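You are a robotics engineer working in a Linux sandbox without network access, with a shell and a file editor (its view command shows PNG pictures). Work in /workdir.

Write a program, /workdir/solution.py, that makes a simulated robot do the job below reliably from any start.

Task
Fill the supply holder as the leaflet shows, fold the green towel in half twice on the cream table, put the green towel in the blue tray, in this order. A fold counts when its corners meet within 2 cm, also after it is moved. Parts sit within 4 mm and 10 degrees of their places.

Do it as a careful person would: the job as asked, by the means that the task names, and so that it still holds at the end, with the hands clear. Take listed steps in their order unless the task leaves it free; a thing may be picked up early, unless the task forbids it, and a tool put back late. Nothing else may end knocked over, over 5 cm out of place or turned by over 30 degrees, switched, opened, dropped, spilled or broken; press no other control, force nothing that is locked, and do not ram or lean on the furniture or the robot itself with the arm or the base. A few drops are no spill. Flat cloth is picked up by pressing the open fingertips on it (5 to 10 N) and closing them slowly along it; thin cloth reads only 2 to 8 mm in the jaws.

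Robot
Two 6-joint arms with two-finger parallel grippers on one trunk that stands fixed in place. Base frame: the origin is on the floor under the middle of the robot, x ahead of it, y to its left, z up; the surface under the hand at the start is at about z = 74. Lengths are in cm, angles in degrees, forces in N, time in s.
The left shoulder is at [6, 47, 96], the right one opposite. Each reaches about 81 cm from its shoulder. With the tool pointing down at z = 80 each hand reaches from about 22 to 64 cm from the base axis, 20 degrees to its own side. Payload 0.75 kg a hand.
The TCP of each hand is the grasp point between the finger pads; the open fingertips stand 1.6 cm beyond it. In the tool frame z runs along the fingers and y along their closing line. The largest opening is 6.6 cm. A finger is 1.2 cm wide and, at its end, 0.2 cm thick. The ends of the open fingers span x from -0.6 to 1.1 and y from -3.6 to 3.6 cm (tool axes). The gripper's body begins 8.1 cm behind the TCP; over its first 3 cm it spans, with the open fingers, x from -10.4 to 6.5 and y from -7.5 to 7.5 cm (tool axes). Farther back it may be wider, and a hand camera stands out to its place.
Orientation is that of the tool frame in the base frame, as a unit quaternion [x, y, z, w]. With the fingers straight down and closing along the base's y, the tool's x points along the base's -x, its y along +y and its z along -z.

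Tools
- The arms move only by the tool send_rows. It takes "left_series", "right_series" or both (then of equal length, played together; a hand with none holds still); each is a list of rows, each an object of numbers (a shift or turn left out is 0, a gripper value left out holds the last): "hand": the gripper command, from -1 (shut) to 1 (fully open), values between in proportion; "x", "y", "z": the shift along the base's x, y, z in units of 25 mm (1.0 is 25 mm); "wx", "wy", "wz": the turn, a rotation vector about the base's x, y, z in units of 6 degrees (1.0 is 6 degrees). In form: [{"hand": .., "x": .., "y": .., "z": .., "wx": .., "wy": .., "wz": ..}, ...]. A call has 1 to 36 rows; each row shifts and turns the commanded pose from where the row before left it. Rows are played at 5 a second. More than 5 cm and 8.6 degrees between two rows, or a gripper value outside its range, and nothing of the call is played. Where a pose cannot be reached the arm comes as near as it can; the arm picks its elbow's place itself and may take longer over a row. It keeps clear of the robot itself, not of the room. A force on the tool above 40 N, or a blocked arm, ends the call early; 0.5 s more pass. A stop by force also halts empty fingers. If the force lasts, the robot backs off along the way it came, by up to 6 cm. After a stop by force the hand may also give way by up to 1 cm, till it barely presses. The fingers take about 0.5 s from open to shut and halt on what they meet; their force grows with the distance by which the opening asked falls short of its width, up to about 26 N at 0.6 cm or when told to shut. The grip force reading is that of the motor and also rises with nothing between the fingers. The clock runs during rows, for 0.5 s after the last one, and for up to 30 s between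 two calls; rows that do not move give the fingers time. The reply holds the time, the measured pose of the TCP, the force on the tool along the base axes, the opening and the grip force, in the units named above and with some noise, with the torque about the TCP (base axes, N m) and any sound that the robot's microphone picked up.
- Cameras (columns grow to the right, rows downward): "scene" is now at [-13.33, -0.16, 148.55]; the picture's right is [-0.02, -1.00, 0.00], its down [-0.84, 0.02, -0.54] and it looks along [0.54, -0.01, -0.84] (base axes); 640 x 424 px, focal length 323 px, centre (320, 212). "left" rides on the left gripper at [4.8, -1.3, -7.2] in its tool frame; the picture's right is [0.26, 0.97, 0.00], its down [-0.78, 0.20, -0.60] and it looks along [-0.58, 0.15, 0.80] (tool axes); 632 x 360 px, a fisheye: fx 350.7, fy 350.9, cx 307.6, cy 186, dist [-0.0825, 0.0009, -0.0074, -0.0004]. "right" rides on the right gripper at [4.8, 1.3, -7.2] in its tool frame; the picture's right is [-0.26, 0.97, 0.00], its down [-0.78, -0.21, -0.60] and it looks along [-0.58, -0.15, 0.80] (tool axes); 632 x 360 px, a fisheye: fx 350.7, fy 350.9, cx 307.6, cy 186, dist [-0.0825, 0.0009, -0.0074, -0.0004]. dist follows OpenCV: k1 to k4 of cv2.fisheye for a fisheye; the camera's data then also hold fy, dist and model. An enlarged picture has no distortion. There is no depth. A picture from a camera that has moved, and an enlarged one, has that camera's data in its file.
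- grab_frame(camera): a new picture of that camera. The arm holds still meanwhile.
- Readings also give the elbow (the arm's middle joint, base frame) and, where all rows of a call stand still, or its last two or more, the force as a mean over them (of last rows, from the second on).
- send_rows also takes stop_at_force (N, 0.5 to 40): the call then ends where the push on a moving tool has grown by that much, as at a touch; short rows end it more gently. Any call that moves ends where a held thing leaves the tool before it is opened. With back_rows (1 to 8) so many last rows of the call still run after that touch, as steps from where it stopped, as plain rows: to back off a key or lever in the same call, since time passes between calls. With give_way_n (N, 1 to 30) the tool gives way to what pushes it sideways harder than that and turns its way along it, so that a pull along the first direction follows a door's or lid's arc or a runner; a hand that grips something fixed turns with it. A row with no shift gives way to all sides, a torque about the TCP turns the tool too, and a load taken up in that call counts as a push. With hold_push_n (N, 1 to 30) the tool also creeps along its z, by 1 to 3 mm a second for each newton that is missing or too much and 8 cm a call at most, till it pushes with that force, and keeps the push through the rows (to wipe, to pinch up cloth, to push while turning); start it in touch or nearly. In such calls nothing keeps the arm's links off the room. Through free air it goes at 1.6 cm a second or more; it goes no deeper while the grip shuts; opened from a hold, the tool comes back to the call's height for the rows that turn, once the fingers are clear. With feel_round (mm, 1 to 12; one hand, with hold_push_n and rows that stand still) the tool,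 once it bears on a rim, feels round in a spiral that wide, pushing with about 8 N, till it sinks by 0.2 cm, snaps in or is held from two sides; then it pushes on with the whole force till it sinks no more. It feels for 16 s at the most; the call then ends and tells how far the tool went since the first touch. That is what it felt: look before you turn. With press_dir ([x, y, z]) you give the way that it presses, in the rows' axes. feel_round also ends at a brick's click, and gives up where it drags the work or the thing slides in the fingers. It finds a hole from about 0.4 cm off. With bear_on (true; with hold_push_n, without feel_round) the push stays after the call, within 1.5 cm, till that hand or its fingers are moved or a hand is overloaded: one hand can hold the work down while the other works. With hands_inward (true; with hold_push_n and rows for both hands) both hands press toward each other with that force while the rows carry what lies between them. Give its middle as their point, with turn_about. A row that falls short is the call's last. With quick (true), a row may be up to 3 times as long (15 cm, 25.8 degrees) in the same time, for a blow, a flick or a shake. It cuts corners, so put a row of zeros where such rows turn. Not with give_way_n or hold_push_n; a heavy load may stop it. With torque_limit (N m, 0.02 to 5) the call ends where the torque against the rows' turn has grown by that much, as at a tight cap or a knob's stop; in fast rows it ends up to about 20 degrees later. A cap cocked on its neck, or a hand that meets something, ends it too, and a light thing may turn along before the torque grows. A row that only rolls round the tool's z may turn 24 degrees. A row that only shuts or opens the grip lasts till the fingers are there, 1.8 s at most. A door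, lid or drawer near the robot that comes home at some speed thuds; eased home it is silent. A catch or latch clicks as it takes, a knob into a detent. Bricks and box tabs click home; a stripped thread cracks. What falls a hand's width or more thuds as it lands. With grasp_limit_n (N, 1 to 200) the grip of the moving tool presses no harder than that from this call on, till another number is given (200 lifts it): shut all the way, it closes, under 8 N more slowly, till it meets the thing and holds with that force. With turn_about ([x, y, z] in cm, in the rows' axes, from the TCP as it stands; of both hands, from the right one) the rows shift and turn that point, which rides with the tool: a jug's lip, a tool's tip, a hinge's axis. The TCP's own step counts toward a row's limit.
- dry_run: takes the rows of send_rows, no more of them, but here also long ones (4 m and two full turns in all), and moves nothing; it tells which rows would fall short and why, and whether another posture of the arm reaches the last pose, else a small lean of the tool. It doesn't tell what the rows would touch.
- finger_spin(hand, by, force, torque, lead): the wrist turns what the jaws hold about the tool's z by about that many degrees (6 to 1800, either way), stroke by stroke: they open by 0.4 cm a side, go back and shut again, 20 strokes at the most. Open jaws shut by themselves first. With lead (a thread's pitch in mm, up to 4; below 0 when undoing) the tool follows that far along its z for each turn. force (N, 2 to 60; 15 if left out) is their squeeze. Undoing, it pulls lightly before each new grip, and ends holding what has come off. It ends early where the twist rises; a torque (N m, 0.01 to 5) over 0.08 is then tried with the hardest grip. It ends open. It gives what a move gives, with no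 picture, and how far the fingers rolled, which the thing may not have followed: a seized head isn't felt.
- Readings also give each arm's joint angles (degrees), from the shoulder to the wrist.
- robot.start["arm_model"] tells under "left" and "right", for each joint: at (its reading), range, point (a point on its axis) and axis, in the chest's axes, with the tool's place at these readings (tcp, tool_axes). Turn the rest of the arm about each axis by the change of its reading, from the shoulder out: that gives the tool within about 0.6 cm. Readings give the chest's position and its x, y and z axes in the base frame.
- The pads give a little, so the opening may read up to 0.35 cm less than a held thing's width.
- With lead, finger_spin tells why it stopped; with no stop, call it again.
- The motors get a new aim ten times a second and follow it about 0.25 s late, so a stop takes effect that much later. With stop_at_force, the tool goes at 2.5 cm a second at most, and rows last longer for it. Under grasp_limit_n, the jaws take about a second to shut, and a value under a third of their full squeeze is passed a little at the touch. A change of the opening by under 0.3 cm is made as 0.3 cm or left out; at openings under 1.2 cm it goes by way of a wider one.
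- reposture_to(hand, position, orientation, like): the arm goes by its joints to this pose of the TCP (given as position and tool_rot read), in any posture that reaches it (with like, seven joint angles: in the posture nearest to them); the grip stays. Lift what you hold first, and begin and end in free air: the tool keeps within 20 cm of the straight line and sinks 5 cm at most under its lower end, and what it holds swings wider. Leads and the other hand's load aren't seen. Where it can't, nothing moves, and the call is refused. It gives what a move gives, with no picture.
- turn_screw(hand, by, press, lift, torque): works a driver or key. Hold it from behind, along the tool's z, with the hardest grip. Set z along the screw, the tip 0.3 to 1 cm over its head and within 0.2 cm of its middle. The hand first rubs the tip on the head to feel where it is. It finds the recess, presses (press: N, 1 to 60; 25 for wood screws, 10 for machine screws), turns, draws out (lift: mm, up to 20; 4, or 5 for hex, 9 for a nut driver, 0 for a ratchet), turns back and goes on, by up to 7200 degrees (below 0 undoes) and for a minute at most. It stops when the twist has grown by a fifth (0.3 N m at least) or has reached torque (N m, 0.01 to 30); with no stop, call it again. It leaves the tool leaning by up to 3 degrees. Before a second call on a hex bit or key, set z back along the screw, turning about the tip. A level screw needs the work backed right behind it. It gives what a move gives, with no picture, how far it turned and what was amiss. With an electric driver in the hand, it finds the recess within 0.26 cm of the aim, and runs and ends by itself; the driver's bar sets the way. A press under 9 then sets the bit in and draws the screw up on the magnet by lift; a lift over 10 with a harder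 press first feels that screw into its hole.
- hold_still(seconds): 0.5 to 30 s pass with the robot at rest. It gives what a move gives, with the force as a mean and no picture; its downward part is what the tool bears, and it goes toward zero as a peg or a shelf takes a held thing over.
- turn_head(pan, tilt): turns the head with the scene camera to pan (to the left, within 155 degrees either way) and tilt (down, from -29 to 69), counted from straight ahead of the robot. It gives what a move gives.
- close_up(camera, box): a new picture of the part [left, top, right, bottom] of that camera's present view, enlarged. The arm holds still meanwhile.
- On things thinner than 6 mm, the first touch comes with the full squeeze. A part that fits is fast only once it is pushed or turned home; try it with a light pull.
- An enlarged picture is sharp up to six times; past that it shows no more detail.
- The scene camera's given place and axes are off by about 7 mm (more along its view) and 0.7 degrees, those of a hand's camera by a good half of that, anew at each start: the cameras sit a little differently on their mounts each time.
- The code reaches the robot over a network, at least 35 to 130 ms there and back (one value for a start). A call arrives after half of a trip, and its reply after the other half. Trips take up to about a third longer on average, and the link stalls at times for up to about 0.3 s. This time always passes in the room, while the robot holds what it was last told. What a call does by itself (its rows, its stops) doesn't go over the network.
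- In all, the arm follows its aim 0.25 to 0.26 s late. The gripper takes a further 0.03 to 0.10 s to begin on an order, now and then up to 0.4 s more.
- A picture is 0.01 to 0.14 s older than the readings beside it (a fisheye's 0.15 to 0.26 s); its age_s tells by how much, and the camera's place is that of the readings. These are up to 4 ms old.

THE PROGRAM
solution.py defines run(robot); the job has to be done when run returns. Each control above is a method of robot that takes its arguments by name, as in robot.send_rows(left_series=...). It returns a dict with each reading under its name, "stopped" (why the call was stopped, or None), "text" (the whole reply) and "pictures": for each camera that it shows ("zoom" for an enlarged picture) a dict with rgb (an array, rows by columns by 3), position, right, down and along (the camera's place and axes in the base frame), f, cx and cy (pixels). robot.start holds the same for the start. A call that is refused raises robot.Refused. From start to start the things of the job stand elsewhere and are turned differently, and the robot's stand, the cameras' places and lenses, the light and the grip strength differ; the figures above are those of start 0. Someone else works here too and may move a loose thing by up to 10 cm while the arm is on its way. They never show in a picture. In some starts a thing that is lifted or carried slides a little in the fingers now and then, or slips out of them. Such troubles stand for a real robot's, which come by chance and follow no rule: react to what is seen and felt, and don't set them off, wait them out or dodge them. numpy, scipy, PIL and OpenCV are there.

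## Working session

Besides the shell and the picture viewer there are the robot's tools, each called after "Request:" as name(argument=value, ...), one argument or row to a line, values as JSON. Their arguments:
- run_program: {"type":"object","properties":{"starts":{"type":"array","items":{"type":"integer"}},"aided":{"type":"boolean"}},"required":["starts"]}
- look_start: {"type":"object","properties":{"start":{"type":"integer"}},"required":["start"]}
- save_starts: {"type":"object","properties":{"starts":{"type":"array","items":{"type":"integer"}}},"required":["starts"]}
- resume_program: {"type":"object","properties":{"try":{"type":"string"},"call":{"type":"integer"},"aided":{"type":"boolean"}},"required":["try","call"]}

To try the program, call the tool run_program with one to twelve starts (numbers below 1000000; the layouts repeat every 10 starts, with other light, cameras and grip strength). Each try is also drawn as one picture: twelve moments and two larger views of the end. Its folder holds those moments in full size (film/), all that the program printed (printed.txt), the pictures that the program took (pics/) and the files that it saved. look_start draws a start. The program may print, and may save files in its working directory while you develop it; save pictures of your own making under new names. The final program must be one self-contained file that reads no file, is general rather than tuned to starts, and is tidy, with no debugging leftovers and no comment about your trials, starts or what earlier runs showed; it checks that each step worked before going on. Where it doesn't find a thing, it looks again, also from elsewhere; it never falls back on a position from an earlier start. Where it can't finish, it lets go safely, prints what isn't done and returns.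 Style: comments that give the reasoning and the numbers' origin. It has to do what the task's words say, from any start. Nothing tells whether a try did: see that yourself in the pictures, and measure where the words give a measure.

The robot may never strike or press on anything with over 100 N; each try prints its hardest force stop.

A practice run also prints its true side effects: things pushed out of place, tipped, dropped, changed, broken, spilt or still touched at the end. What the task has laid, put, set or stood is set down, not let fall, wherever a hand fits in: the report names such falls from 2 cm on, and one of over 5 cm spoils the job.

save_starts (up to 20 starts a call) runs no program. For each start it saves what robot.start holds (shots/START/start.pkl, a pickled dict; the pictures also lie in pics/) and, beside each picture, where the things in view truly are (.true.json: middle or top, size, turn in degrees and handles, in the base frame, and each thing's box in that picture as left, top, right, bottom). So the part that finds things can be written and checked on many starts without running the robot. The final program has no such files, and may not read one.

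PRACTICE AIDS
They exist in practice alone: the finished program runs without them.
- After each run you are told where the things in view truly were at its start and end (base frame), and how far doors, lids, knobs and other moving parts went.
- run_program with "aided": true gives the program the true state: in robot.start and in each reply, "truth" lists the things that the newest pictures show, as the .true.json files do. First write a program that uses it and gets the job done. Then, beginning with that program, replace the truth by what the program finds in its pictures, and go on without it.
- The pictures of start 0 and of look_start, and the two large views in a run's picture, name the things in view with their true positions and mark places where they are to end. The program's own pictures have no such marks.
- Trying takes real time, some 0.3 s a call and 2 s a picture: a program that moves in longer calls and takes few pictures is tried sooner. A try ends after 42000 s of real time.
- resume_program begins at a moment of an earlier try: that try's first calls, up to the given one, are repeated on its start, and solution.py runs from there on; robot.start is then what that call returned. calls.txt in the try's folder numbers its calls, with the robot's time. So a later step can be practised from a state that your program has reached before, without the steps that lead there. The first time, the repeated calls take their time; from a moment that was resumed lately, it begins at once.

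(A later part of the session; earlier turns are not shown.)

```bash
cd /workdir && wc -l src/* && cat src/20_robot*
```

```text
   142 src/10_geometry.py
   359 src/15_things.py
   297 src/20_robot.py
   131 src/30_calib.py
   262 src/40_survey.py
   444 src/50_fill.py
   396 src/60_cloth.py
    37 src/90_main.py
  2068 total

# ---------------------------------------------------------------- arms

def finger_rings(opening):
    """Cross-sections of both fingers from tip to root, in tool axes, four corners each (measured in side views)."""
    sections = [(1.7, -0.5, 0.75, 0.0, 0.25), (0.85, -0.75, 0.95, 0.0, 0.5), (0.0, -1.0, 1.1, 0.0, 0.8),
                (-1.0, -1.35, 1.3, 0.05, 1.2), (-2.0, -1.7, 1.5, 0.1, 1.6), (-3.0, -2.15, 1.8, 0.15, 2.0),
                (-4.0, -2.6, 2.1, 0.2, 2.3), (-5.5, -3.1, 2.8, 0.3, 2.7)]   # z, x from, x to, inner and outer face
    return np.array([[[[x, side * (opening / 2 + y), z] for x in (x0, x1) for y in (inner, outer)]
                      for z, x0, x1, inner, outer in sections] for side in (-1, 1)])


def hand_points(opening):
    """Points on the outside of the hand, in tool axes: fingers, their rail, and the cameras on both sides."""
    rings = finger_rings(opening)
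    boxes = [([-2, -7.6, -9.8], [2, 7.6, -7.3]), ([2, -2.3, -9.4], [6.4, 2.3, -7.0]),
             ([-12, -2.3, -13.8], [-7, 2.3, -9.4])]
    solid = [np.stack(np.meshgrid(*(np.linspace(a, b, int((b - a) / 1.5) + 2) for a, b in zip(*box))), -1)
             for box in boxes]
    return np.vstack([p.reshape(-1, 3) for p in [rings, (rings[:, :, 1] + rings[:, :, 3]) / 2] + solid])


def tool(yaw=0.0, lean=0.0):
    """Tool axes: fingers down, the hand leaning back towards the robot by lean, all turned about the vertical by yaw."""
    return rot([0, 0, yaw]) @ rot([0, -lean, 0]) @ DOWN


def tips(xy, height, axes):
    """The pose that has the middle of the fingertips this high over the table."""
    return at(xy, TABLE + height) - TIP * axes[:, 2], axes


class Arm:
    """One arm: its kinematics and what has been learned of the error of its readings.

    'True' poses are in the frame of the scene camera, in which everything is located.
    """

    JOINTS = [0, 1, 3, 4, 5, 6]    # the third of the seven listed joints is locked
    REACH = 59.3                   # shoulder to wrist: 60.6 when stretched, less a margin
    WRIST = 20.0                   # wrist to TCP (arm model)
    # Degrees that each joint's command has to go back before friction lets the joint follow. Measured by
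    # reversing them, and taken a little low so as not to overshoot; the shoulder's holds at 50 cm of reach.
    PLAY = np.array([0.35, 1.3, 0.9, 0.2, 0.1, 0.0])

    def __init__(self, rig, side):
        self.rig, self.side = rig, side
        self.sign = 1 if side == "left" else -1
        self.model = rig.state["arm_model"][side]
        self.chest = np.array(rig.state["chest position"], float)
        self.shoulder = self.chest + self.model["point"][1]
        self.ready = [32, self.sign * 38, 98], DOWN   # on the robot's side of the things, and over them
        self.sightings = []        # (read TCP, Jacobian, error as turn and shift)
        self.mount = None          # true less given place of the hand camera, tool axes
        self.lead = np.zeros(6)    # where each joint's command stands in its play, from -1 to 1

    def reading(self, name):
        return self.rig.state[f"{self.side}_{name}"]

    @property
    def width(self):
        return self.reading("grip_width")

    def read_pose(self):
        return np.array(self.reading("position"), float), Rotation.from_quat(self.reading("tool_rot")).as_matrix()

    def _kinematics(self, angles):
        """TCP, tool axes, and the Jacobian (turn, shift) per degree of each joint."""
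        m, turn, shift, axes, points = self.model, np.eye(3), self.chest, [], []
        for j in self.JOINTS:
            axis, point = np.array(m["axis"][j]), np.array(m["point"][j])
            axes.append(turn @ axis)
            points.append(turn @ point + shift)
            step = rot(axis * (angles[j] - m["at"][j]))
            shift, turn = shift + turn @ (point - step @ point), turn @ step
        tcp, axes = turn @ m["tcp"] + shift, np.array(axes)
        jacobian = np.hstack([axes, np.radians(np.cross(axes, tcp - np.array(points)))]).T
        return tcp, turn @ np.array(m["tool_axes"]).T, jacobian

    def _jacobian_at(self, pos, axes):
        angles = np.array(self.reading("joint angles"), float)
        for _ in range(25):
            tcp, tool, jacobian = self._kinematics(angles)
            miss = np.r_[rotvec(axes @ tool.T), pos - tcp]
            if norm(miss) < 0.3:
                break
            step = np.linalg.solve(jacobian.T @ jacobian + 1e-3 * np.eye(6), jacobian.T @ miss)
            angles[self.JOINTS] += step / max(1, np.abs(step).max() / 20)
        return jacobian

    @staticmethod
    def _covariance(a, b):
        """Prior of the error at two poses: offsets of the joints (the wrist's are the large ones),
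        the scene camera's own error, and a part that changes over a hand's length or two."""
        joints = np.diag(np.square([1.0, 1.0, 1.0, 4.0, 2.0, 3.0]))
        common = np.diag(np.square([0.5] * 3 + [1.0] * 3))
        local = np.diag(np.square([0.5] * 3 + [0.35] * 3)) * np.exp(-0.5 * (norm(a[0] - b[0]) / 15) ** 2)
        return a[1] @ joints @ b[1].T + common + local

    def learn(self, pos, axes):
        """Note that the tool is truly at this pose now."""
        read_pos, read_axes = self.read_pose()
        error = np.r_[rotvec(axes @ read_axes.T), pos - read_pos]
        self.sightings = [s for s in self.sightings if norm(s[0] - read_pos) > 2.5]
        self.sightings.append((read_pos, self._jacobian_at(read_pos, read_axes), error))
        play = np.diag(np.square(([0.35] * 3 + [0.15] * 3) * len(self.sightings)))
        gram = np.block([[self._covariance(a, b) for b in self.sightings] for a in self.sightings])
        self.weights = np.linalg.solve(gram + play, np.concatenate([s[2] for s in self.sightings]))

    def error(self, pos, axes):
        """Expected error (turn, shift) of the readings at a pose: a Gaussian process over the sightings."""
        if not self.sightings:
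            return np.zeros(6)
        here = (pos, self._jacobian_at(pos, axes))
        return np.hstack([self._covariance(here, s) for s in self.sightings]) @ self.weights

    def pose(self):
        """Best estimate of the true pose."""
        pos, axes = self.read_pose()
        error = self.error(pos, axes)
        return pos + error[3:], rot(error[:3]) @ axes

    def fingertips(self):
        """Best estimate of the point between the fingertips."""
        pos, axes = self.pose()
        return pos + TIP * axes[:, 2]

    def to_reading(self, pos, axes):
        """What the arm will read when it is truly at this pose."""
        error = np.zeros(6)
        for _ in range(2):
            error = self.error(pos - error[3:], rot(-error[:3]) @ axes)
        return pos - error[3:], rot(-error[:3]) @ axes

    def reaches(self, pos, axes):
        pos, axes = self.to_reading(np.asarray(pos, float), axes)
        return norm(pos - self.WRIST * axes[:, 2] - self.shoulder) < self.REACH

    def lean_for(self, xy, height, axes):
        """How far the hand has to lean back towards the robot for its fingertips to reach this place."""
        return next((lean for lean in range(0, 30, 2) if self.reaches(*tips(xy, height, rot([0, -lean, 0]) @ axes))), 30)

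    def reachable(self, xy, height, axes):
        """The fingertips' pose, with as much of that lean as the reach asks."""
        return tips(xy, height, rot([0, -self.lean_for(xy, height, axes), 0]) @ axes)

    def look(self):
        """A hand picture, its camera placed by the best estimate; view.tcp and view.tool are the pose with it."""
        self.rig.call("hold_still", seconds=0.5)  # the picture is up to 0.26 s old: let the arm settle
        return self.view(self.rig.call("grab_frame", camera=self.side)["pictures"][self.side])

    def view(self, picture):
        view, (read_pos, read_axes) = View(picture), self.read_pose()
        if self.mount is not None:
            view.pos = view.pos + read_axes @ self.mount
        view = view.moved(self.error(read_pos, read_axes), read_pos)
        view.tcp, view.tool = self.pose()
        return view

    def correct(self, change):
        """Learn from a picture whose camera had to be moved by change (about the TCP) to fit."""
        pos, axes = self.pose()
        self.learn(pos + change[3:], rot(change[:3]) @ axes)

    def go(self, *poses, **options):
        return self.rig.move({self: poses}, **options)

    def can_go(self, *poses):
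        """Whether the robot itself expects to get through these poses."""
        reply = self.rig.robot.dry_run(**{f"{self.side}_series": [row(leg) for leg in self.legs(poses)]})
        return not reply.get(f"{self.side} hand would fall short")

    def legs(self, poses):
        """The (turn, shift) from each of these true poses to the next, beginning where the tool is."""
        read = [self.read_pose()] + [self.to_reading(np.asarray(p, float), r) for p, r in poses]
        return [np.r_[rotvec(b[1] @ a[1].T), b[0] - a[0]] for a, b in zip(read, read[1:])]

    def rows(self, steps):
        """Rows for these steps (turn, shift), with the play added for each joint that reverses."""
        angles, rows = np.array(self.reading("joint angles"), float), []
        for step in steps:
            tcp, _, jacobian = self._kinematics(angles)
            turns = np.linalg.solve(jacobian.T @ jacobian + 1e-5 * np.eye(6), jacobian.T @ step).clip(-20, 20)
            angles[self.JOINTS] += turns
            cross = np.clip(self.lead + np.clip(turns / 0.08, -1, 1), -1, 1) - self.lead
            self.lead += cross
            play = self.PLAY * [1, norm((tcp - self.shoulder)[:2]) / 50, 1, 1, 1, 1]
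            rows.append(row(step + jacobian @ (cross * play / 2)))
        return rows

    def nudge(self, point, shift, down=0.0):
        """Shift a point of the tool (tool axes) sideways by a few millimetres while the tool sinks by down.

        The shift is left to the wrist, whose play is the smallest: half a centimetre tilts the tool by under
        two degrees, and shoulder and elbow need not reverse. A small roll to and fro keeps the wrist from sticking.
        """
        axes = self.pose()[1]
        wrist = self._kinematics(np.array(self.reading("joint angles"), float))[2][:, 3:5]
        moves = wrist[3:] + np.radians(np.cross(wrist[:3].T, axes @ point)).T
        step = wrist @ np.linalg.lstsq(moves[:2], shift[:2], rcond=0.1)[0].clip(-3, 3) - np.r_[0, 0, 0, UP * down]
        roll = np.r_[2 * self.read_pose()[1][:, 2], 0, 0, 0]
        return self.send(self.rows([step / 2 + roll, step / 2 - roll]))["stopped"]

    def send(self, rows, **options):
        return self.rig.call("send_rows", **{f"{self.side}_series": rows}, **options)

    def grip(self, width, rows=3, **options):
        return self.send([{"hand": hand_value(width)}] + [{}] * (rows - 1), **options)


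def hand_value(width):
    """Gripper command for an opening in cm."""
    return float(np.clip(2 * width / FULL - 1, -1, 1))


def row(step):
    """A row of send_rows from a turn in degrees and a shift in cm."""
    return dict(zip(("wx", "wy", "wz", "x", "y", "z"), (np.asarray(step, float) / np.repeat([6, 2.5], 3)).tolist()))


SCENE_PIVOT = np.array([50.0, 0.0, TABLE])


class Rig:
    """The robot with its latest readings."""

    def __init__(self, robot):
        self.robot, self.state = robot, dict(robot.start)
        self.left, self.right = Arm(self, "left"), Arm(self, "right")
        self.frame = None                 # the scene camera's whole view, for aiming its enlargements
        self.scene_error = np.zeros(6)    # its true less its given place: turn about SCENE_PIVOT, shift

    def call(self, name, **arguments):
        reply = getattr(self.robot, name)(**arguments)
        self.state.update(reply)
        return reply

    def move(self, paths, speed=15.0, opening=None, **options):
        """Lead one or both tools through lists of true poses, at speed cm/s. Returns why it stopped, or None."""
        steps = {arm: [] for arm in paths}
        for legs in zip(*(arm.legs(poses) for arm, poses in paths.items())):
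            # Five rows a second; 3.4 cm and 6 degrees a row leave room for the play under the rows' limit.
            count = int(np.ceil(max(max(norm(leg[3:]) * 5 / min(speed, 17), norm(leg[:3]) / 6, 2) for leg in legs)))
            for arm, leg in zip(paths, legs):
                steps[arm] += [leg / count] * count
        series = {arm: arm.rows(steps[arm]) for arm in paths}
        for rows in series.values():
            if opening is not None:
                rows[0]["hand"] = hand_value(opening)
        total = len(next(iter(series.values())))
        for first in range(0, total, 36):
            part = {f"{arm.side}_series": rows[first:first + 36] for arm, rows in series.items()}
            stopped = self.call("send_rows", **part, **options)["stopped"]
            if stopped:
                return stopped
        return None

    def park(self):
        """Both hands up and to the sides, where they hide nothing from the scene camera."""
        self.move({arm: [([25, arm.sign * 50, 108], DOWN)] for arm in (self.left, self.right)}, speed=20)

    def withdraw(self):
        """Let go of anything in the fingers, go straight up out of the way of things, and park."""
        arms = (self.left, self.right)
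        for arm in arms:
            arm.grip(arm.width + 1.5)   # no wider, as other things may stand close by
        self.move({arm: [(at(pos, max(pos[2], TABLE + 14)), axes)] for arm in arms for pos, axes in [arm.pose()]}, 12)
        self.park()

    def aim_head(self, pan, tilt):
        self.call("turn_head", pan=pan, tilt=tilt)
        self.call("hold_still", seconds=0.5)
        self.frame = View(self.call("grab_frame", camera="scene")["pictures"]["scene"])

    def zoom(self, points, margin=4):
        """An enlarged scene picture that shows these points."""
        frame = self.frame.moved(self.scene_error, SCENE_PIVOT)
        uv = frame.project(np.asarray(points, float).reshape(-1, 3))
        low = np.clip(uv.min(0) - margin, 0, frame.size - 20)
        high = np.clip(uv.max(0) + margin, low + 19, frame.size - 1)
        reply = self.call("close_up", camera="scene", box=[int(v) for v in np.r_[low, high]])
        return View(reply["pictures"]["zoom"]).moved(self.scene_error, SCENE_PIVOT)


def persist(rig, step, *arguments, tries=3, regroup=None):
    """Do a step, starting it afresh with empty, parked hands (and after regroup) at each setback."""
    for _ in range(tries):
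        try:
            return step(*arguments)
        except Setback as setback:
            reason = str(setback)
            print(f"Setback: {reason}.")
            log('SETBACK',reason) #DEV
            rig.withdraw()
            if regroup:
                regroup()
    raise Trouble(reason)
```

```bash
cd /workdir && cat src/60_cloth*
```

```text
# ---------------------------------------------------------------- folding the towel

# Above the usual 5 to 10 N: some of the push is lost to the joints' friction, and both fingers have to bear.
PRESS = 16
PINCH = 4.5   # opening for the first crease: wider, the fingers gather a lopsided double pleat; narrower, they slip
EMPTY = 0.12  # shut jaws that read less hold nothing: thin cloth reads 0.2 cm or more (task text)


def leaning(degrees):
    """The turn that leans a hand to the left."""
    return rot([-degrees, 0, 0])


SLANTED = leaning(20) @ DOWN   # the left hand leans away from the right one when both work on the towel


class Folder:
    """Folds the towel and takes it to the tray.

    The cloth is stiff and slippery: held by its corners it curls. So the first fold is made by lifting the
    towel along the crease, and the second by carrying one end of the taut strip over to the other.
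    """

    def __init__(self, rig, table_edge, tray):
        self.rig, self.arms = rig, (rig.left, rig.right)
        self.near = max(table_edge + 2.0, 32.0)   # the folded towel's near side: close to the robot, for its reach
        # Its middle after the first fold, so that a finger fits between its right end and the tray.
        self.middle = np.clip(tray.pos[1] + Tray.HALF[1] + 5 + TOWEL_SIZE[1] / 2, 0, 4)

    def carry(self, paths, speed=12):
        """Move with cloth in the fingers. A move stops when the cloth settles flatter in them, so go on from there."""
        for _ in range(4):
            arm, poses = next(iter(paths.items()))
            points = [arm.pose()[0]] + [pos for pos, _ in poses]
            stopped = self.rig.move(paths, speed)
            here = arm.pose()[0]
            log('  carried',[(a.pose()[0]-p[-1][0],a.width) for a,p in paths.items()],stopped and stopped[:50]) #DEV
            if not stopped and norm(here - points[-1]) < 2.5:
                return
            leg = np.argmin([norm(here - a) + norm(b - here) - norm(b - a) for a, b in zip(points, points[1:])])
            leg = min(leg + (not stopped), len(poses) - 1)   # no stop: that pose was out of reach
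            paths = {arm: poses[leg:] for arm, poses in paths.items()}

    def press(self, arms, rows=({},) * 6, **options):
        """Play rows for one or both hands while their fingertips bear on what is under them."""
        series = {f"{arm.side}_series": list(rows) for arm in arms}
        return self.rig.call("send_rows", **series, press_dir=[0, 0, -1],
                             **{"hold_push_n": PRESS, **options})["stopped"]

    def touch_down(self, goals, opening, **options):
        """Set the fingertips of one or both hands down at these (point, tool axes) and keep them pressed."""
        for height, speed in ((2.2, 8), (1.1, 5)):
            self.rig.move({arm: [tips(point, height, axes)] for arm, (point, axes) in goals.items()}, speed, opening)
            opening = None
        self.press(goals, bear_on=True, **options)

    def level(self, arms):
        """Half a degree of tilt leaves one finger in the air; giving way to the torque brings both to bear."""
        self.press(arms, bear_on=True, give_way_n=3)
        log('  level',[(tipof(a),rotvec(a.pose()[1]@DOWN.T),a.reading('force'),a.reading('ft_torque')) for a in arms]) #DEV

    def close(self, arms, opening, steps=np.zeros((11, 6)), **options):
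        """Shut the pressed fingers slowly, while the hand makes these steps (turn, shift)."""
        rest = list(zip(np.linspace(opening, 0, 12)[1:], steps))
        shift = np.sum(steps, axis=0)[3:]
        goal, way = arms[0].read_pose()[0] + shift, np.r_[0, 0, 0, unit(shift)]
        # The call ends early whenever the pleat gives, as if something had left the fingers: go on from there.
        while rest and self.press(arms, [{"hand": hand_value(w), **row(step)} for w, step in rest] + [{}],
                                  grasp_limit_n=200, **options):
            log('  closing',self.rig.state['stopped'][:60],[a.width for a in arms]) #DEV
            rest = [(w, step) for w, step in rest[1:] if w < max(arm.width for arm in arms) - 0.1]
            # A stop also unwinds the soft arm, so the way that was lost is made up first.
            lost = (goal - arms[0].read_pose()[0]) @ way[3:] - sum(step @ way for _, step in rest)
            rest[:2] = [(w, step + np.clip(lost / 2, 0, 1) * way) for w, step in rest[:2]]
            log('  lost',lost,self.rig.state['stopped'][50:]) #DEV
        self.rig.call("send_rows", **{f"{arm.side}_series": [{"hand": -1}] for arm in arms})
        log('  shut',[(tipof(a),a.width,rotvec(a.pose()[1]@DOWN.T)) for a in arms]) #DEV
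        self.check_held(arms)

    @staticmethod
    def check_held(arms):
        if min(arm.width for arm in arms) < EMPTY:
            raise Setback("the towel is not in the fingers")

    def sweep(self, seen, edge, inward, axes, pin, opening, thickness, wind):
        """Gather all layers at an edge: the outer finger slides on the bare table and pushes them against the
        inner one, which stands still on them, pin cm from the edge. Pinched from above, only the top layer
        would come."""
        arm, across = self.rig.right, np.cross(inward, UP)
        tilts = np.minimum(np.degrees(np.arctan2(thickness, np.linspace(opening, 0, 12))), 8)
        def rep(name): #DEV
            t,R,w=tipof(arm),arm.pose()[1],arm.width; e=[t+sg*w/2*R[:,1]*np.sign(R[:,1]@inward) for sg in (1,-1)] #DEV
            log('  SW',name,'w',w,'tilt',round(float(rotvec(R@axes.T)@across),1),'in',round(float((e[0]-edge)@inward),2),'out',round(float((e[1]-edge)@inward),2),'F',round(-(inward@arm.reading('force')),1),arm.reading('force')[2],'T',round(-(across@arm.reading('ft_torque')),2)) #DEV
        point, tilted = edge + inward * (pin - opening / 2), rot(across * tilts[0]) @ axes
        arm.go(tips(point, 5.5, tilted), speed=17, opening=opening)
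        check_unmoved(self.rig, seen.view, seen.outline, "green", "towel")
        self.touch_down({arm: (point, tilted)}, opening)
        self.level([arm])
        rep('level'); record(arm,'level',edge=edge,inward=inward) #DEV
        # The soft arm has to be wound up against the outer finger's friction, and tilted to keep that finger down.
        early = wind * (np.arange(11) < 3) / 3
        self.close([arm], opening, [np.r_[across * tilt, inward * (shift - TIP * np.radians(tilt))]
                                    for tilt, shift in zip(np.diff(tilts) + 2 * early, opening / 22 + early)])
        rep('end'); record(arm,'shut') #DEV

    def let_out(self, way):
        """Undo a sweep: the inner finger pins the layers, so that none slips back while the hem unrolls."""
        arm = self.rig.right
        self.press([arm], [{}] * 6, hold_push_n=6, bear_on=True)
        record(arm,'pinned'); log('   tip',tipof(arm),arm.reading('force')) #DEV
        self.press([arm], [{"hand": hand_value(w), **row(np.r_[0, 0, 0, 0.5 * way])}
                           for w in np.linspace(1.2, 6.4, 6)] + [{}] * 2,
                   hold_push_n=6, bear_on=True)   # the hand moves as fast as that finger opens the other way
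        record(arm,'opened'); log('   tip',tipof(arm),arm.reading('force'),self.rig.state['stopped']) #DEV
        tcp, axes = arm.pose()
        arm.go((tcp + 7 * UP, axes), (tcp + 14 * UP, axes), speed=15)

    def look(self, low, high):
        """What shows of the towel between these two corners on the table."""
        box = block(at(low, TABLE), at(high, TABLE + 3))
        return Towel(self.rig.zoom(box), box)

    def find(self, size, what):
        """The towel, which should now be about this long along x and y."""
        towel = look_for(self.rig, find_towel, "the towel")
        log('SEEN',what,towel.size,towel.corners[:,:2].ravel(),cs(self.rig)); keept(towel); scene(self.rig,what,towel.view) #DEV
        if np.abs(towel.size - size).max() > 3.5:
            raise Trouble(f"the towel does not lie {what}: it measures {towel.size[0]:.0f} by {towel.size[1]:.0f} cm")
        return towel

    def pinch(self):
        """Pinch the flat towel on its long middle line, 3 cm from each end. Returns both (point, tool axes)."""
        right, towel = self.rig.right, self.find(TOWEL_SIZE, "flat")
        first_sighting(right, towel)
        for y in (-3, -15):   # the right arm's postures in the two later grasps
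            xy = (max(self.near + 6, towel.middle[0] - 8), towel.middle[1] + y)
            right.go(right.reachable(xy, 14, DOWN), right.reachable(xy, 9, DOWN), speed=17)
            sight_towel(right, towel)
        ends = (towel.corners[0] + towel.corners[3]) / 2, (towel.corners[1] + towel.corners[2]) / 2
        along, goals = unit(ends[0] - ends[1]), {}
        ahead = np.cross(along, UP)
        for arm, end in zip(self.arms, ends):
            middle = np.mean([towel.edge(end - arm.sign * 2.7 * along, way) for way in (ahead, -ahead)], axis=0)
            # Pressed down, the soft arm creeps 0.45 cm forward; the half degree relieves the nearer finger.
            goals[arm] = (middle - (0.1 + 0.1 * arm.sign) * ahead,
                          rot(0.5 * along) @ tool(heading(along) - 90 - arm.sign * 90))
        self.rig.move({arm: [tips(point, 14, axes), tips(point, 7, axes)]
                       for arm, (point, axes) in goals.items()}, 17, PINCH)
        for arm in self.arms:
            sight_towel(arm, towel)
        c0=corners(self.rig) #DEV
        self.rig.move({arm: [tips(point, 5, axes)] for arm, (point, axes) in goals.items()}, 17)
        self.touch_down(goals, PINCH)
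        self.level(self.arms)
        self.close(self.arms, PINCH)
        scene(self.rig,'pinched',self.rig.zoom(block(towel.outline.min(0),towel.outline.max(0)+[0,0,3]))); log('PINCH',(corners(self.rig)-c0)[[0,3,1,2],0]) #DEV
        return goals

    def first_fold(self):
        """Lift the towel by its middle line till the halves hang together, and lay them down away from the robot."""
        goals = self.pinch()
        half = norm(self.arms[0].pose()[0] - self.arms[1].pose()[0]) / 2 + 0.1

        def over(arm, x, z, lean):   # x from the crease's place
            return arm.reachable((self.near + 14 + x, self.middle + arm.sign * half), z,
                                 rot([0, lean, 0]) @ tool(-arm.sign * 90))

        lay = [(-21, 17, 0), (-21, 14.5, 0), (-12.3, 10.3, 6), (-7.3, 5, 12)]
        self.carry({arm: [tips(point, 6, axes), tips(point, 17, axes)] for arm, (point, axes) in goals.items()})
        scene(self.rig,'hanging',self.rig.zoom(np.mean([g[0] for g in goals.values()],0)+block([-6,-22,0],[6,22,19]))); c=corners(self.rig); log('HANG',c[3]-c[0],c[2]-c[1],[a.width for a in self.arms]) #DEV
        self.check_held(self.arms)
        self.carry({arm: [over(arm, *p) for p in lay] for arm in self.arms})
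        self.carry({arm: [over(arm, -3.3, 2.5, 14), over(arm, -1.3, 1.8, 14)] for arm in self.arms})
        self.rig.call("send_rows", **{f"{arm.side}_series": [{"hand": hand_value(2.5)}, {}] for arm in self.arms})
        self.rig.move({arm: [over(arm, 2.7, 2.5, 10), over(arm, 2.7, 10, 0)] for arm in self.arms}, 14)
        self.retire()

    def retire(self):
        """Park both hands by way of the table's near side, well clear of the holder."""
        self.rig.move({arm: [arm.ready] for arm in self.arms}, 17)
        self.rig.park()

    def smooth_crease(self):
        """The first crease stands as a stiff tube, which would buckle aside in the second fold: press it flatter."""
        strip = self.find(TOWEL_SIZE / [2, 1], "folded once")
        ahead, left = strip.axes.T[:2]
        self.rig.move({arm: [arm.ready] for arm in self.arms}, 17, FULL)
        for offsets in ((14, -5), (9.5, -9.5), (5, -14)):
            spots = [strip.edge(strip.middle + y * left, -ahead, 3) + 13.2 * ahead for y in offsets]
            goals = {arm: (spot, arm.reachable(spot, 2, tool(heading(ahead)))[1])
                     for arm, spot in zip(self.arms, spots)}
            above = {arm: [tips(spot, 5, axes)] for arm, (spot, axes) in goals.items()}
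            self.rig.move(above, 17)
            self.touch_down(goals, None, hold_push_n=12)
            self.rig.move(above, 12)
        self.retire()

    def raise_end(self, strip):
        """Take the strip's right end and draw it up till the left end lies in front of the robot, where the
        right hand reaches it. Returns the strip's x and the hand's axes."""
        guide, arm = self.arms
        ahead, left = strip.axes.T[:2]
        # The strip is 13.8 cm wide. Held in its middle, the end stays flat; held off it, the longer side droops.
        end = strip.edge(strip.edge(strip.corners[1] + 5 * ahead + 4 * left, -ahead) + 6.9 * ahead, -left)
        # A left fingertip rides on the other end, or its two layers would shift on each other as they are dragged.
        spot = strip.edge(strip.edge(strip.corners[0] + 5 * ahead - 4 * left, -ahead) + 6 * ahead, left) - 4 * left
        x = (spot[0] + 0.9 + end[0]) / 2
        # The lean that the far end of the fold needs is kept from the start, so that the held end stays level.
        back = rot([0, -arm.lean_for((x, 0.5), 0.5, DOWN), 0])
        pin = 5.05   # with less the lower layer slips out; with more the strip creases lengthwise
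        self.rig.move({hand: [hand.ready] for hand in self.arms}, 17)
        self.sweep(strip, end, left, back @ tool(heading(ahead)), pin, opening=6.0, thickness=0.11, wind=0.15)
        guide.go(tips(spot, 12, SLANTED), tips(spot, 5, SLANTED), speed=17, opening=0)
        self.touch_down({guide: (spot, SLANTED)}, None, hold_push_n=6)
        log('  guide',tipof(guide)-spot,guide.reading('force'),'back',rotvec(back)) #DEV
        height, length = guide.fingertips()[2] - TABLE, spot[1] - end[1] - 5.3
        # The guide's y, the held end's height, the length that the hanging curve takes up, and the hand's lean.
        path = ((12.5, 7, 3.5, -10), (3.5, 13, 5.8, -20), (-4, 17, 7.6, -15))
        self.carry({arm: [arm.reachable((x, y - length + less), z, leaning(lean) @ back @ DOWN)
                          for y, z, less, lean in path],
                    guide: [tips((x - 0.9, y), height, SLANTED) for y, *_ in path]}, speed=9)
        log('  guided',tipof(guide),guide.reading('force')) #DEV
        guide.go(tips((x, -4), 5, SLANTED), tips((x - 3, 10), 14, SLANTED), guide.ready, speed=17)
        snap(self.rig,'HUNG',np.array([x,-15,TABLE+4]),17) #DEV
        self.check_held([arm])
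        return x, back @ DOWN

    def second_fold(self):
        """Raise the strip's right end, carry it over to the left end as that is seen to lie, and lay it on it."""
        arm = self.rig.right
        x, axes = self.raise_end(self.find(TOWEL_SIZE / [2, 1], "folded once"))
        region = (x - 13, -8), (x + 12, 8)
        tail = self.look(*region)
        log('dragged',0,cs(self.rig)); log('  seen',tail.corners[:,:2].ravel()); keept(tail) #DEV
        side = [tail.edge(tail.corners[0] + 5 * AHEAD - back * LEFT, -AHEAD, 0.5) for back in (1.5, 7)]
        turn = np.clip(heading(side[0] - side[1]) - 91, -12, 12)   # the towel's own edge runs a degree askew
        ahead, left = rot([0, 0, turn]).T[:2]
        # The held end lands 0.6 cm beyond the hand's line, and more the more the drag has turned the tail.
        end = tail.edge(side[0] + (6.3 - 0.03 * turn) * ahead, left)
        log('  turn',round(turn,1),'end',end) #DEV

        def over(short, z, lean):
            return arm.reachable(end - short * left, z, rot([0, 0, turn]) @ leaning(lean) @ axes)

        # An arc that keeps the strip just slack.
        self.carry({arm: [over(19.3, 17, 0), over(12.3, 11, 10), over(6.9, 5.5, 10)]})
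        self.carry({arm: [over(3.7, 1.5, -2)]}, speed=8)   # the gathered hem unrolls over these last centimetres
        log('  down',tipof(arm)-end); scene(self.rig,'down',self.rig.zoom(end+block([-9,-14,0],[10,4,3]))) #DEV
        self.let_out(left)
        arm.go(over(22, 14, 0), speed=17, opening=0)
        snap(self.rig,'LET',end-8*LEFT,14) #DEV
        point = at(self.look(*region).corners[0] + 1.3 * ahead - 1.8 * left, TABLE)
        self.pat(point, DOWN, 7 * left)
        self.rig.park()

    def pat(self, point, axes, stroke):
        """A grip leaves the layers' ends bent up: brush over them with this stroke and press them flat at the point."""
        arm, floor = self.rig.right, point[2] - TABLE
        log('  before pat',point,cs(self.rig)) #DEV
        arm.go(*(tips(point - stroke, floor + z, axes) for z in (9, 4)), speed=17, opening=0)
        arm.go(tips(point - stroke, floor + 2.3, axes), tips(point, floor + 1.4, axes), speed=5)
        self.press([arm], hold_push_n=6, bear_on=True)
        log('   pat',tipof(arm)-point,arm.reading('force')); record(arm,'pat') #DEV
        arm.go(tips(point, floor + 9, axes), speed=12)

    def slide(self, spot, shift, axes, turn=0.0):
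        """Shift and turn the folded towel under the open right hand. Pressed together, its layers move as one."""
        arm, floor = self.rig.right, spot[2] - TABLE
        arm.go(tips(spot, floor + 3.2, axes), speed=8)
        arm.go(tips(spot, floor + 1.6, axes), speed=5)
        self.press([arm], hold_push_n=8, bear_on=True)
        self.press([arm], hold_push_n=8, bear_on=True, give_way_n=3)
        rows = int(norm(shift) / 0.6) + 3
        step = np.r_[0, 0, turn, shift + 0.6 * unit(shift)] / rows   # the soft arm trails by 0.6 cm
        self.press([arm], [row(step)] * rows + [{}], hold_push_n=8, bear_on=True)
        log('slid',shift,tipof(arm)-spot-shift,arm.reading('force'),self.rig.state['stopped']) #DEV
        tcp, axes = arm.pose()
        arm.go((tcp + 8 * UP, axes), ([32, -44, 98], DOWN), speed=17)

    def line_up(self, tray):
        """Slide the folded towel beside the tray and square to it."""
        arm, pack = self.rig.right, self.find(TOWEL_SIZE / 2, "folded twice")
        ahead, left = pack.axes.T[:2]
        # 4.5 cm of bare table are left between them for the fingers, and for lifting the end over the wall.
        goal = (tray.world([np.clip(tray.local(pack.middle)[0], -3.5, 3), Tray.HALF[1] + 4.5 + TOWEL_SIZE[1] / 4, 0])
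                + 2.5 * tray.axes[:, 1])
        spot = at(pack.middle + 2.5 * left, TABLE)   # clear of the second crease, which stands 2 cm high
        axes = arm.reachable(np.maximum(spot, goal), 0, tool(heading(ahead)))[1]
        arm.go(arm.ready, tips(spot, 7, axes), speed=17, opening=FULL)
        check_unmoved(self.rig, pack.view, pack.outline, "green", "towel")
        self.slide(spot, at(goal - spot, 0), axes, heading(tray.axes[:, 0]) - heading(ahead))

    def sight_tray(self, tray):
        """Learn the right arm's error over the tray."""
        arm, square = self.rig.right, tool(heading(tray.axes[:, 0]))
        high, low = (arm.reachable(tray.world([-3, -4, 0]), z, square) for z in (15, 8))
        for pose in (high, low):
            arm.go(pose, speed=17)
            sight_thing(arm, arm.look(), tray, 1.2)
        arm.go(high, ([32, -42, 98], DOWN), speed=17)

    def draw_in(self, tray):
        """Draw the folded towel over the tray's left wall by its closed end, so that nothing grips its corners."""
        (guide, arm), pack = self.arms, self.find(TOWEL_SIZE / 2, "folded twice")
        ahead, left = pack.axes.T[:2]
        # Gathering the closed end would draw the top layer back, were its corner not held down meanwhile.
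        spot = pack.corners[0] + 1.8 * ahead - 2.2 * left
        slanted = guide.reachable(spot, 0, SLANTED)[1]
        guide.go(guide.ready, tips(spot, 12, slanted), tips(spot - left, 5, slanted), speed=17, opening=0)
        self.touch_down({guide: (spot, slanted)}, None, hold_push_n=8)
        end, pin = pack.edge(pack.middle + 0.3 * ahead, -left), 4.6
        along, start = tray.local(end + pin * left)[:2]
        # The way in the tray's axes: y, height and lean. Leaning towards the corners, the hand pays out the top
        # layer, which the wall takes up; leaning the other way at the end, it stands the crease against the far wall.
        lift = [(start, 3, 15), (start - 1, 5.5, 29), (start - 3, 8, 43), (10, 8, 48)]
        drag, lay = [(5, 6.5, 48), (-8.3, 6, 48)], [(-9, 5.5, 10), (-9.8, 4.8, -25)]
        square = tool(heading(tray.axes[:, 0]))

        def over(y, z, lean):
            return tips(tray.world([along, y, 0]), z, leaning(lean) @ rot([0, -back, 0]) @ square)

        for back in range(0, 30, 2):   # the same lean for reach throughout keeps the held end level
            if all(arm.reaches(*over(*point)) for point in lift):
                break
        log('  back',back,along,start) #DEV
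        self.sweep(pack, end, left, rot([0, -back, 0]) @ tool(heading(ahead)), pin,
                   opening=5.3, thickness=0.5, wind=0.2)
        along = tray.local(arm.fingertips())[0]
        # A thick bunch draws the top layer back when it is lifted: grip higher, till the jaws hold just one pleat.
        arm.go(over(start - 0.2, 1.6, 8), speed=5)
        for _ in range(4):
            if arm.width < 0.45:
                break
            arm.grip(1.7)
            arm.go(over(start - 0.6, max(arm.fingertips()[2] - TABLE + 0.5, 2.3), 8), speed=5)
            arm.grip(0)
            log('  jiggled',arm.width,round(tipof(arm)[2]-TABLE,2)) #DEV
        self.check_held([arm])
        guide.go(tips(spot, 5, slanted), tips(spot + 10 * LEFT, 14, slanted), guide.ready, speed=17)
        snap(self.rig,'freed',pack.middle,15) #DEV
        self.carry({arm: [over(*point) for point in lift]}, speed=8)
        snap(self.rig,'lifted',tray.pos+20*LEFT,17) #DEV
        self.check_held([arm])
        self.carry({arm: [over(*point) for point in drag]}, speed=10)
        snap(self.rig,'in',tray.pos,17) #DEV
        self.carry({arm: [over(*point) for point in lay]}, speed=6)
        arm.grip(2.5)
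        arm.go(over(-13, 11, -25), ([32, -50, 100], DOWN), speed=14, opening=FULL)
        snap(self.rig,'dropped',tray.pos,15) #DEV

    def settle(self, tray):
        """Slide the towel till its corners lie 1 cm from the tray's left wall, and pat the top one down."""
        arm, square = self.rig.right, tool(heading(tray.axes[:, 0]))
        ahead, left = tray.axes.T[:2]
        pack = look_for(self.rig, find_towel, "the towel")
        outline = tray.local(pack.outline)
        end = outline[:, 1].max()
        shift = np.clip(Tray.HALF[1] - Tray.WALL - 1 - end, -6, 6)
        log('  gap',shift+1,trel(self.rig)) #DEV
        if abs(shift) > 0.6:   # the open hand has to stay 7 cm from that wall
            spot = tray.world([outline[outline[:, 1] > end - 7, 0].min() + 6, min(end - 6, 2.7), Tray.FLOOR])
            axes = arm.reachable(spot + (abs(shift) + 1) * left, 0, square)[1]
            arm.go(tips(spot, 10, axes), speed=17)
            self.slide(spot, shift * left, axes)
            snap(self.rig,'drawn',tray.pos,15) #DEV
            pack = look_for(self.rig, find_towel, "the towel")
        point = at(pack.corners[0] + 1.5 * ahead - 2.3 * left, TABLE + Tray.FLOOR)
        local = tray.local(point); log('  patpoint',local,tray.local(corners(self.rig)[2])) #DEV
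        if np.all(np.abs(tray.local(point)[:2]) < Tray.HALF - 2.3):   # never pat down on a wall
            self.pat(point, arm.reachable(point, 1, square)[1], 1.5 * left)
        self.rig.park()

    def transfer(self):
        """Put the folded towel in the tray, and see that it lies there."""
        overview = self.rig.zoom(OVERVIEW)
        tray = look_for(self.rig, find_tray, "the tray", overview).levelled()
        rim = tray.world(block(at(-Tray.HALF, 0), at(Tray.HALF + [3, 0], 0)))   # its far wall hides 3 cm of table
        savecal(self.rig,edge=self.near-2); before(self); t0=trayat(self.rig) #DEV
        self.line_up(tray)
        self.sight_tray(tray)
        check_unmoved(self.rig, overview, rim, "blue", "tray")
        self.draw_in(tray)
        self.settle(tray)
        scene(self.rig,'end',self.rig.zoom(tray.world(block([-14,-11,0],[14,11,4])))); snap(self.rig,'END',tray.pos,15); log('TRAY',trayat(self.rig)-t0,trel(self.rig)) #DEV

    def check_stowed(self):
        """The crease may stand 2.5 cm over the tray's wall, so the outlines are compared as the camera sees them."""
        tray = look_for(self.rig, find_tray, "the tray").levelled()
        towel = look_for(self.rig, find_towel, "the towel")
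        room = tray.world(block(at(-Tray.HALF - 0.5, 0), at(Tray.HALF + 0.5, Tray.HEIGHT + 2.5)))
        hull = cv2.convexHull(towel.view.project(room).astype(np.float32))
        inside = [cv2.pointPolygonTest(hull, uv, False) >= 0 for uv in towel.view.project(towel.outline).tolist()]
        log('STOWED',np.mean(inside),towel.size) #DEV
        if np.mean(inside) < 0.95:
            raise Trouble("the towel does not lie within the tray")
```

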